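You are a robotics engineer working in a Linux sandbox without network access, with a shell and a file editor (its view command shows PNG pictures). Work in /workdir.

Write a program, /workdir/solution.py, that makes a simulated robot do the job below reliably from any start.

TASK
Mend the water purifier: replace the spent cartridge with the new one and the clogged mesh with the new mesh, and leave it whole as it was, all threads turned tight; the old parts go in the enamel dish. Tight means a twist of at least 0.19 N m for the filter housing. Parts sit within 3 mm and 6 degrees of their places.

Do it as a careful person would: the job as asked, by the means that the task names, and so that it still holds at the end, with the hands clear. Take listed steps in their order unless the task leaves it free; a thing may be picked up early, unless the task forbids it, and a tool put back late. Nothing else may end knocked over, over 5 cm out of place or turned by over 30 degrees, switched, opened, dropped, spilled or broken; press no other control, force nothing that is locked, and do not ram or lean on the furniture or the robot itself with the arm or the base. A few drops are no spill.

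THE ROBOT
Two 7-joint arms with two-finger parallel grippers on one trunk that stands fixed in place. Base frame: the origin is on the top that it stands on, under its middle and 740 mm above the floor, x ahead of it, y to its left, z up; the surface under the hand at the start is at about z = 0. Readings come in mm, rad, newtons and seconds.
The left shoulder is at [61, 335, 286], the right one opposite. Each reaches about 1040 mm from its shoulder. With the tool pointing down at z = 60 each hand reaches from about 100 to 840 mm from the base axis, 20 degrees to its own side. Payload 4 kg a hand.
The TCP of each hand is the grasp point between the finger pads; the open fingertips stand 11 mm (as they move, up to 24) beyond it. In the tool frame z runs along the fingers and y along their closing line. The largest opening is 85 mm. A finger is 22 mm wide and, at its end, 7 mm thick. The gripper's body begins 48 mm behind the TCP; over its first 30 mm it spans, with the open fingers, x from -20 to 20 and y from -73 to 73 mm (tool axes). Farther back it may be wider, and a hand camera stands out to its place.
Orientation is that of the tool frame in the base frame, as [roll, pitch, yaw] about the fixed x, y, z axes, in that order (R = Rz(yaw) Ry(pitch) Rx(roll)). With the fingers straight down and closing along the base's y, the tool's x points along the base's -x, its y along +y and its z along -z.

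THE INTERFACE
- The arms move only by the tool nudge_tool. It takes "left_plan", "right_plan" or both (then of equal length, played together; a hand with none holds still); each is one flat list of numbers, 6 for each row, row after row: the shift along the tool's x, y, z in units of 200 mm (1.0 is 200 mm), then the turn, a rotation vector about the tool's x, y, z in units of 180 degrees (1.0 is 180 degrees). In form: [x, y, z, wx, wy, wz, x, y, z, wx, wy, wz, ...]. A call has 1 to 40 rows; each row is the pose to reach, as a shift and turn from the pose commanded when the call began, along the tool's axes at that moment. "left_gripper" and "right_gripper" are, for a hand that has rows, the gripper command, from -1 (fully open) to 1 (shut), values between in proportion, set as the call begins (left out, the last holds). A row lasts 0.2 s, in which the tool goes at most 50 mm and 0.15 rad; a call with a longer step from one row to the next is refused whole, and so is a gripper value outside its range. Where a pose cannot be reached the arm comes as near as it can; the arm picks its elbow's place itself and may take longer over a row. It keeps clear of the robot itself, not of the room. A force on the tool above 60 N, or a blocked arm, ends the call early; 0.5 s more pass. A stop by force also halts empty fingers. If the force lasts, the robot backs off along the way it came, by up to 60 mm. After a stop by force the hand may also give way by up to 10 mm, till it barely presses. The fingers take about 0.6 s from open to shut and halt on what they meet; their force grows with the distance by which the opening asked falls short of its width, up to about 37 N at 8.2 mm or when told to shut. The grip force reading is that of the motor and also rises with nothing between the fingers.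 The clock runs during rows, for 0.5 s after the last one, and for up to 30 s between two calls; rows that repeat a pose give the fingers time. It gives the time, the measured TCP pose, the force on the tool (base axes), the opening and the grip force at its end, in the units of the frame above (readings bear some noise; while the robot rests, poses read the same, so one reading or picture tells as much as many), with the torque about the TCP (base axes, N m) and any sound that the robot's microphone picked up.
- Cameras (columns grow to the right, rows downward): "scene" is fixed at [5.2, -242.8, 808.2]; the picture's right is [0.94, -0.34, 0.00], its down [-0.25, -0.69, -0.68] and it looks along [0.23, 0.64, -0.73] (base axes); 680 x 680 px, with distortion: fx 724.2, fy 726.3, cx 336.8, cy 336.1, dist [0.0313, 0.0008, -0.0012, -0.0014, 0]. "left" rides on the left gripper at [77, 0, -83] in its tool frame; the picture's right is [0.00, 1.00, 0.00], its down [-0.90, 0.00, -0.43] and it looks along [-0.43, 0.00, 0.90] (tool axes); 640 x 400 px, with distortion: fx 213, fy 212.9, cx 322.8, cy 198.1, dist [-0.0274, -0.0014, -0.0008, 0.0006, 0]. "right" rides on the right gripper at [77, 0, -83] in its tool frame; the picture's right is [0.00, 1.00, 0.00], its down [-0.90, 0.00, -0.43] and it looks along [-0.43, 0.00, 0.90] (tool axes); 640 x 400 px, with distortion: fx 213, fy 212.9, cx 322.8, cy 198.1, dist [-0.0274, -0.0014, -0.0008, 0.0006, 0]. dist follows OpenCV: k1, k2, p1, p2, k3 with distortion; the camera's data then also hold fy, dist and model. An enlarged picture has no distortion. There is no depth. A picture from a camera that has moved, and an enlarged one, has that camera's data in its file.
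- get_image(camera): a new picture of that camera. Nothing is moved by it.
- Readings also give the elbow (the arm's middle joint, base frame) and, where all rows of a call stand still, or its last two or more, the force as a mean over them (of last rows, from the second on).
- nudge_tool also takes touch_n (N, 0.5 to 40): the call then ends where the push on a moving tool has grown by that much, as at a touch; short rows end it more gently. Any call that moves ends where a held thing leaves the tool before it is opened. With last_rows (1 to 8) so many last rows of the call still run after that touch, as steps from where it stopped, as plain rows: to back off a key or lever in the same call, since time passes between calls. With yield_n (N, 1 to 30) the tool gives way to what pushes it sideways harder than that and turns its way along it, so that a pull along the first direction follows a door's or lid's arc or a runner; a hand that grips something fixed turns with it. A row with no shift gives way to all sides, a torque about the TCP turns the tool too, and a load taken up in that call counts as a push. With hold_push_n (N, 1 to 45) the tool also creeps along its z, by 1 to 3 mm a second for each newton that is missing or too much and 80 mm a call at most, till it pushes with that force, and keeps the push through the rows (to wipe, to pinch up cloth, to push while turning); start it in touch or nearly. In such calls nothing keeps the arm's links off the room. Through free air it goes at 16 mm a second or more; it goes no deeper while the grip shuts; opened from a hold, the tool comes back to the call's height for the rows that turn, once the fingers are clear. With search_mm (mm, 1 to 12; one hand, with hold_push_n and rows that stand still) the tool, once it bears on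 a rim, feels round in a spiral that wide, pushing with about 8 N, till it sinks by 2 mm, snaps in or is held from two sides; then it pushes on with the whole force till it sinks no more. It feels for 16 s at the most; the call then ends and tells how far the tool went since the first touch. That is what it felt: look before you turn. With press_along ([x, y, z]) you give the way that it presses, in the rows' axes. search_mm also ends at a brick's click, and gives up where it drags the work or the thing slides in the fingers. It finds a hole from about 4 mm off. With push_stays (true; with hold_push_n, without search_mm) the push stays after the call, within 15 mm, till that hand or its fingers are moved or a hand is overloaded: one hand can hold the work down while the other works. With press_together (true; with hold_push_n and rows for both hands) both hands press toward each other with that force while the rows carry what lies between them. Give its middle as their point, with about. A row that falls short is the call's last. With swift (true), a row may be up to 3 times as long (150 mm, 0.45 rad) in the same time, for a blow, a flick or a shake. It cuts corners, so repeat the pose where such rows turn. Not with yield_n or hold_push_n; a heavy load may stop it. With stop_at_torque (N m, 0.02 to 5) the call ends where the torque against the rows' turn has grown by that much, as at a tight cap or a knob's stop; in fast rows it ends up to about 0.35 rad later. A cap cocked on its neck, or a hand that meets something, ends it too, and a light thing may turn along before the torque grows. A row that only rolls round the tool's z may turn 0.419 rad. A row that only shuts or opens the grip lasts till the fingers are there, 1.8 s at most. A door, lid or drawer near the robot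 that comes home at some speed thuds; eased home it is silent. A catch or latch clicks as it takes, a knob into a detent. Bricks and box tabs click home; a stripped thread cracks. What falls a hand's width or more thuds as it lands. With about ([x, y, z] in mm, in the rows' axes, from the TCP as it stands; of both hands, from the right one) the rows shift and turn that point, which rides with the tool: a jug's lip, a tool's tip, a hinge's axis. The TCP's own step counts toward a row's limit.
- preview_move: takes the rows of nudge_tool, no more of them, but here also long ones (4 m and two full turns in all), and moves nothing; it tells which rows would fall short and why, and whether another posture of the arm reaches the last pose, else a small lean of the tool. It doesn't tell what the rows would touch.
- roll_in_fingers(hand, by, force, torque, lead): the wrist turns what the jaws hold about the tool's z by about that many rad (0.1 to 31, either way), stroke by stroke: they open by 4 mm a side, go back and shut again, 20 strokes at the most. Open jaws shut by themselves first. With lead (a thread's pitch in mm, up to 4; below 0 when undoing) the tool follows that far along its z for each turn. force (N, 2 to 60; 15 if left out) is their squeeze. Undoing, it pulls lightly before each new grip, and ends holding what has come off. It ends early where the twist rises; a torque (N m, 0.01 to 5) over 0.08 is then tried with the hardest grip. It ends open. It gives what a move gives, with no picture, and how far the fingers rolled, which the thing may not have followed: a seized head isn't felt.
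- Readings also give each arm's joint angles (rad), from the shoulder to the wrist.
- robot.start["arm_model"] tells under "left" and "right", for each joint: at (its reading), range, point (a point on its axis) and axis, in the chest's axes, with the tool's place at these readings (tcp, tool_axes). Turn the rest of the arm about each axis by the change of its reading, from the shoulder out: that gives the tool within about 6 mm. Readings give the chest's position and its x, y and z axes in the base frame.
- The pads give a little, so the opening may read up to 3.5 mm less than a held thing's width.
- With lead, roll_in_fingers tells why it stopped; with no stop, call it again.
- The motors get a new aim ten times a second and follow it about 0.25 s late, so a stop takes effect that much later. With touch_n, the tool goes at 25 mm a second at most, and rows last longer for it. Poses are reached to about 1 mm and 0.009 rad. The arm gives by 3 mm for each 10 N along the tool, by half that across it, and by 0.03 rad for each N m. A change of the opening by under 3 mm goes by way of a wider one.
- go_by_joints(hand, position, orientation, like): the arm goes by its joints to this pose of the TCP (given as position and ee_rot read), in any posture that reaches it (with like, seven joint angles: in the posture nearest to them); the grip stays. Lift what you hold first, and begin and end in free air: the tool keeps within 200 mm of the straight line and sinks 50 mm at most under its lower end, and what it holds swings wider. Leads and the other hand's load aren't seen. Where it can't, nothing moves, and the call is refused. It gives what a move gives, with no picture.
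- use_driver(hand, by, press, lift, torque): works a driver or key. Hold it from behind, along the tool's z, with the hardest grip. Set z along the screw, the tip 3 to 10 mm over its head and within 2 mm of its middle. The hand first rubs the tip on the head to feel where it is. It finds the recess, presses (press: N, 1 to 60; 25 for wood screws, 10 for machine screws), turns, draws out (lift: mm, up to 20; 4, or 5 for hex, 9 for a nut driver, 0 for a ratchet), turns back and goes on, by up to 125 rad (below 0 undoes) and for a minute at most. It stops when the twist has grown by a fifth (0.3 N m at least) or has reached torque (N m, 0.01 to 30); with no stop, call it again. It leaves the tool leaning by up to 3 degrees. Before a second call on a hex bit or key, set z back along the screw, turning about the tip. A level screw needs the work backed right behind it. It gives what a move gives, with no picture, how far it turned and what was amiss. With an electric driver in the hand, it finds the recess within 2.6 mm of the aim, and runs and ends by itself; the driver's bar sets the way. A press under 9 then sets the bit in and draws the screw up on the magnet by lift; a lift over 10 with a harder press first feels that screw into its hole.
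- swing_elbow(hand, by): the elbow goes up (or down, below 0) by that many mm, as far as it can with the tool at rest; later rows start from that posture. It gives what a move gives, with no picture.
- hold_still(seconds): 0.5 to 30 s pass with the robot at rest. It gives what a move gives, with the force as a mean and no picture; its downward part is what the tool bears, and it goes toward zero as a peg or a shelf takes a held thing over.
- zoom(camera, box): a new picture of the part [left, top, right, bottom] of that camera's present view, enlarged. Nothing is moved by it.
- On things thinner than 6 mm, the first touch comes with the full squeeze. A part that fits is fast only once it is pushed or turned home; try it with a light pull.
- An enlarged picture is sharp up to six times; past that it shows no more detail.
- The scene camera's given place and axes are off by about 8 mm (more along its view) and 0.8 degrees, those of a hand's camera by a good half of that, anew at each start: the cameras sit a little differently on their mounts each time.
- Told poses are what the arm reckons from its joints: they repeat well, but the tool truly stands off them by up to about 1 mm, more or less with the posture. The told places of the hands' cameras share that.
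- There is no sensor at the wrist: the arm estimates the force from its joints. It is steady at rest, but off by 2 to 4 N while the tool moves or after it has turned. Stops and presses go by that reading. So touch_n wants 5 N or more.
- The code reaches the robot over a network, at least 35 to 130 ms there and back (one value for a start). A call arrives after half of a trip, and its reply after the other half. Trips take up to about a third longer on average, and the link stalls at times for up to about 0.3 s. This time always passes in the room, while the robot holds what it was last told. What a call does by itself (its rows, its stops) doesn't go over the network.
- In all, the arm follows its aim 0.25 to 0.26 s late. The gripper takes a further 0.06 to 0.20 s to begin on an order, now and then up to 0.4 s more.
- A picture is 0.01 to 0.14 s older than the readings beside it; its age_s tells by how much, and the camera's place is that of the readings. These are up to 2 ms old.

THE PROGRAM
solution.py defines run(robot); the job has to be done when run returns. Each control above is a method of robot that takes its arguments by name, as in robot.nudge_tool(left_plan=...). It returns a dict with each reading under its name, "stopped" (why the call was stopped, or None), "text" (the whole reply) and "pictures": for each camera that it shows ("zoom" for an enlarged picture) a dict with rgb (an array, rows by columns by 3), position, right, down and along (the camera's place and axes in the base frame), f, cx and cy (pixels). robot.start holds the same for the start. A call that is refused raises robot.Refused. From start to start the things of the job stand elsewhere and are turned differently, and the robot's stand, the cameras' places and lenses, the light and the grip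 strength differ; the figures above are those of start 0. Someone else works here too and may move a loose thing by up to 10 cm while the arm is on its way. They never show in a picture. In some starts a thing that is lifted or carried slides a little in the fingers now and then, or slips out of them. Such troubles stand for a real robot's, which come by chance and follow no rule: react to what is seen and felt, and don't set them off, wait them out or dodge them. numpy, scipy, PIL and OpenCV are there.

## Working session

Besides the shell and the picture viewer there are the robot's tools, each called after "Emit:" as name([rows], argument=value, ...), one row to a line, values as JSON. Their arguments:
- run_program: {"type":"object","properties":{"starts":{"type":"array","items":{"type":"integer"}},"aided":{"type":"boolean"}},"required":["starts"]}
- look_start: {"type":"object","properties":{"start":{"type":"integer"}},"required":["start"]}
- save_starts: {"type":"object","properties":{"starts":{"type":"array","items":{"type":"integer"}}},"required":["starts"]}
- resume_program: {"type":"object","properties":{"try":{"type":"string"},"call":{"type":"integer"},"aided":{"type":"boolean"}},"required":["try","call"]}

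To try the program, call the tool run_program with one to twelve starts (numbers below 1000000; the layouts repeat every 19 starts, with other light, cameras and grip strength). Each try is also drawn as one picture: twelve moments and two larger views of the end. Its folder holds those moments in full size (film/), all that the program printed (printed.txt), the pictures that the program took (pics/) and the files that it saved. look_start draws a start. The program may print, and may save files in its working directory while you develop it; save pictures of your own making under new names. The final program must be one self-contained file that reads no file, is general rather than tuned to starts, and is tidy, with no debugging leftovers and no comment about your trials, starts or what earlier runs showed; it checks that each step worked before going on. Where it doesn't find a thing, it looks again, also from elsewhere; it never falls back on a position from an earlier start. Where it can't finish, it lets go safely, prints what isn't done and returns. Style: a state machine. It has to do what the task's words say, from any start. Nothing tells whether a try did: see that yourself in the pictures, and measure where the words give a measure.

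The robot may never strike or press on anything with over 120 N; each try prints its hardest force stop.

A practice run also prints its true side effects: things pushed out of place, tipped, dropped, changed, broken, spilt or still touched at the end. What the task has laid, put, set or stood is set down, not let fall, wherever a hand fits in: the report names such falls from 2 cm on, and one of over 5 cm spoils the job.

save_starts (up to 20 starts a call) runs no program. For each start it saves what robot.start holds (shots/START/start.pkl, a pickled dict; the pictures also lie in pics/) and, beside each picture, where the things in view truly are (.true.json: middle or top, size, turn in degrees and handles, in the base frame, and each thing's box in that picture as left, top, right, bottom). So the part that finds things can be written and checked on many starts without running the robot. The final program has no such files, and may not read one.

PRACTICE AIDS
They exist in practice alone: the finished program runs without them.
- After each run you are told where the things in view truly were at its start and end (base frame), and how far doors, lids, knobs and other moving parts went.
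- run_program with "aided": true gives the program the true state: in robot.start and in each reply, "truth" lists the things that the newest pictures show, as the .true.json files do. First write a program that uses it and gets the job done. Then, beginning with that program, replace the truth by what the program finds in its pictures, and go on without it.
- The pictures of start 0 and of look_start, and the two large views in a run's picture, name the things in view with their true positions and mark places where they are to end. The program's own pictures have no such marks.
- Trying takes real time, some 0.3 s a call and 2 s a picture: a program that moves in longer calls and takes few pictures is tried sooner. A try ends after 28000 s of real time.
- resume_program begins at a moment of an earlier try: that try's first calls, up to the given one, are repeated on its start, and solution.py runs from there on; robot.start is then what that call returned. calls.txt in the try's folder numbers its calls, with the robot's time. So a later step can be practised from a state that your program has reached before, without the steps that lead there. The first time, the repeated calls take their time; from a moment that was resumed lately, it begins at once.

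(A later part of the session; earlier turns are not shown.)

View /workdir/view/slip215_final.png

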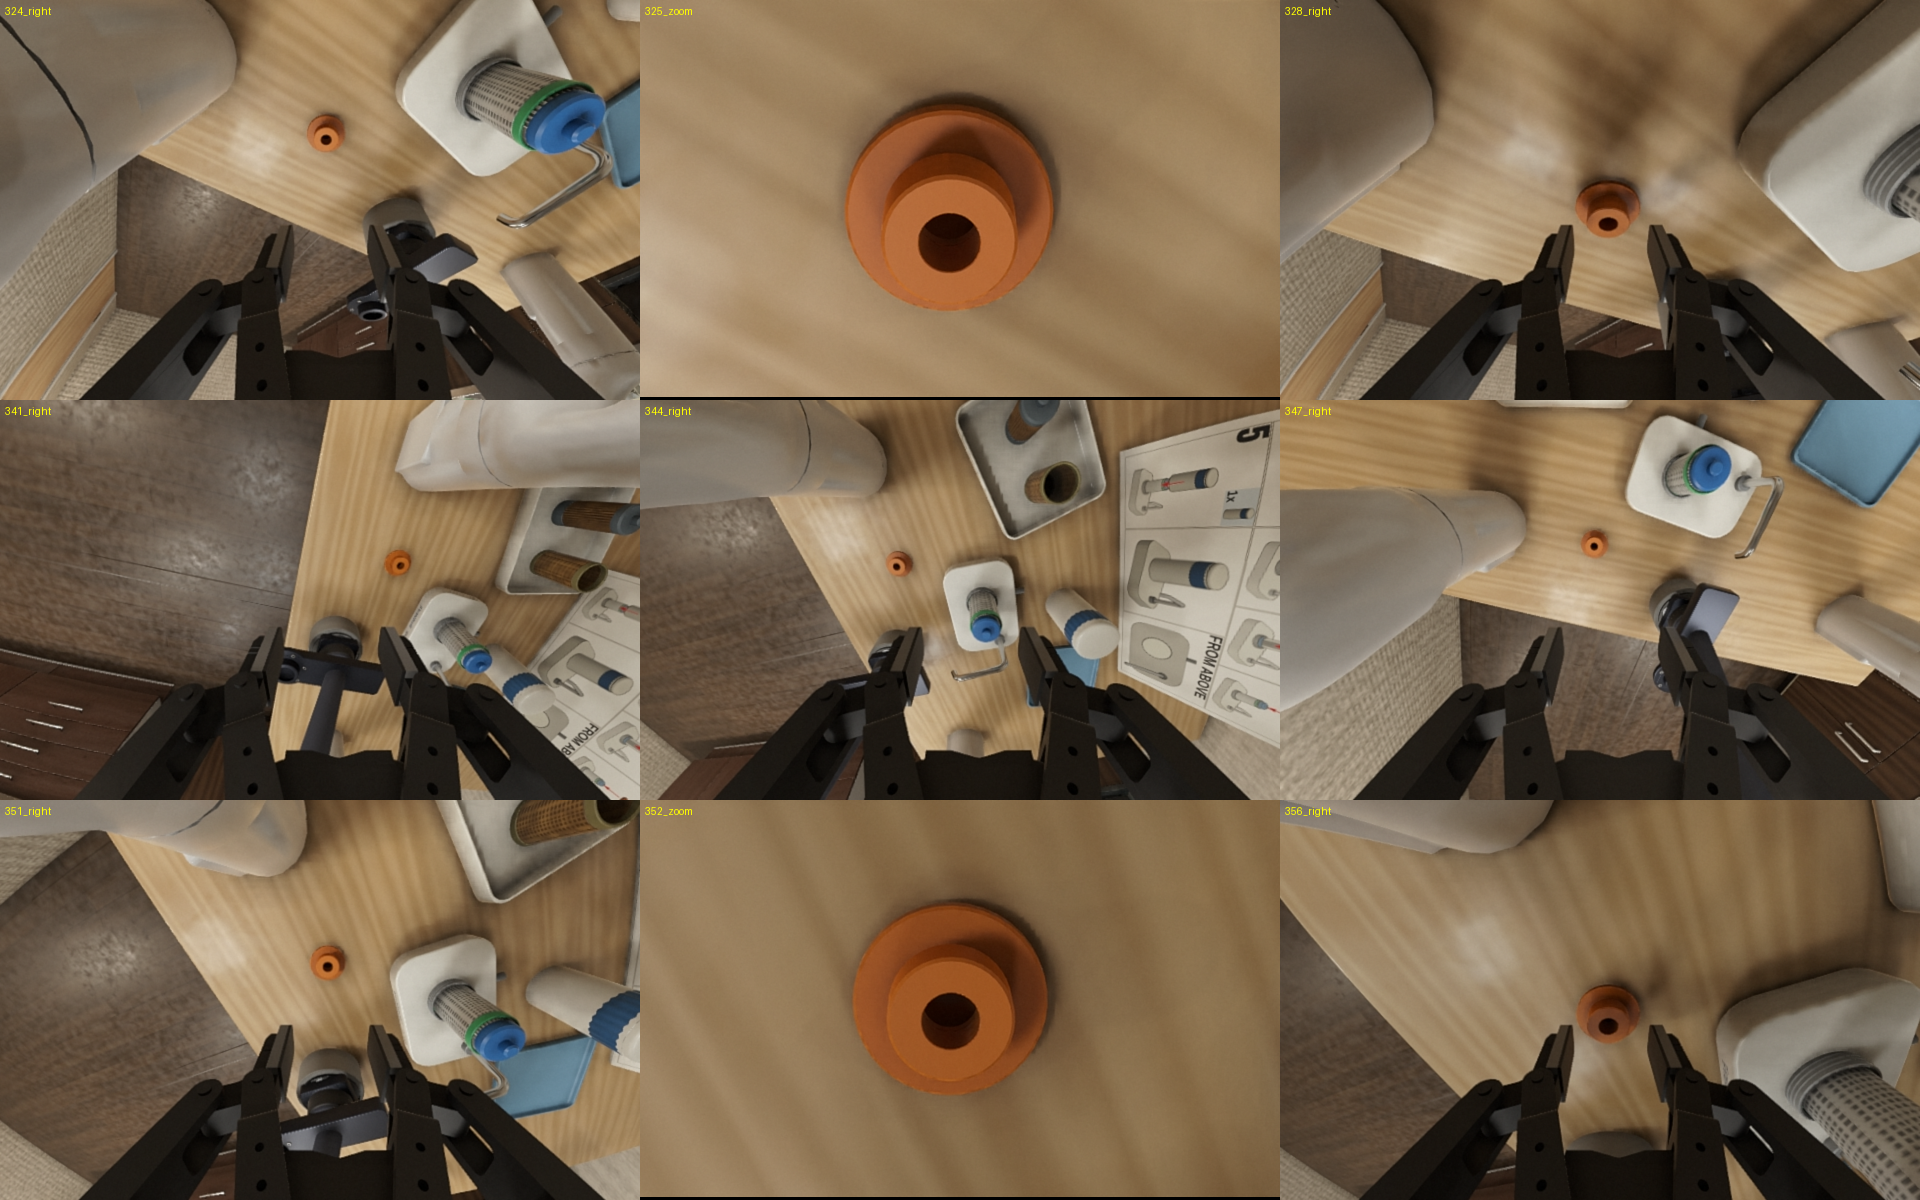

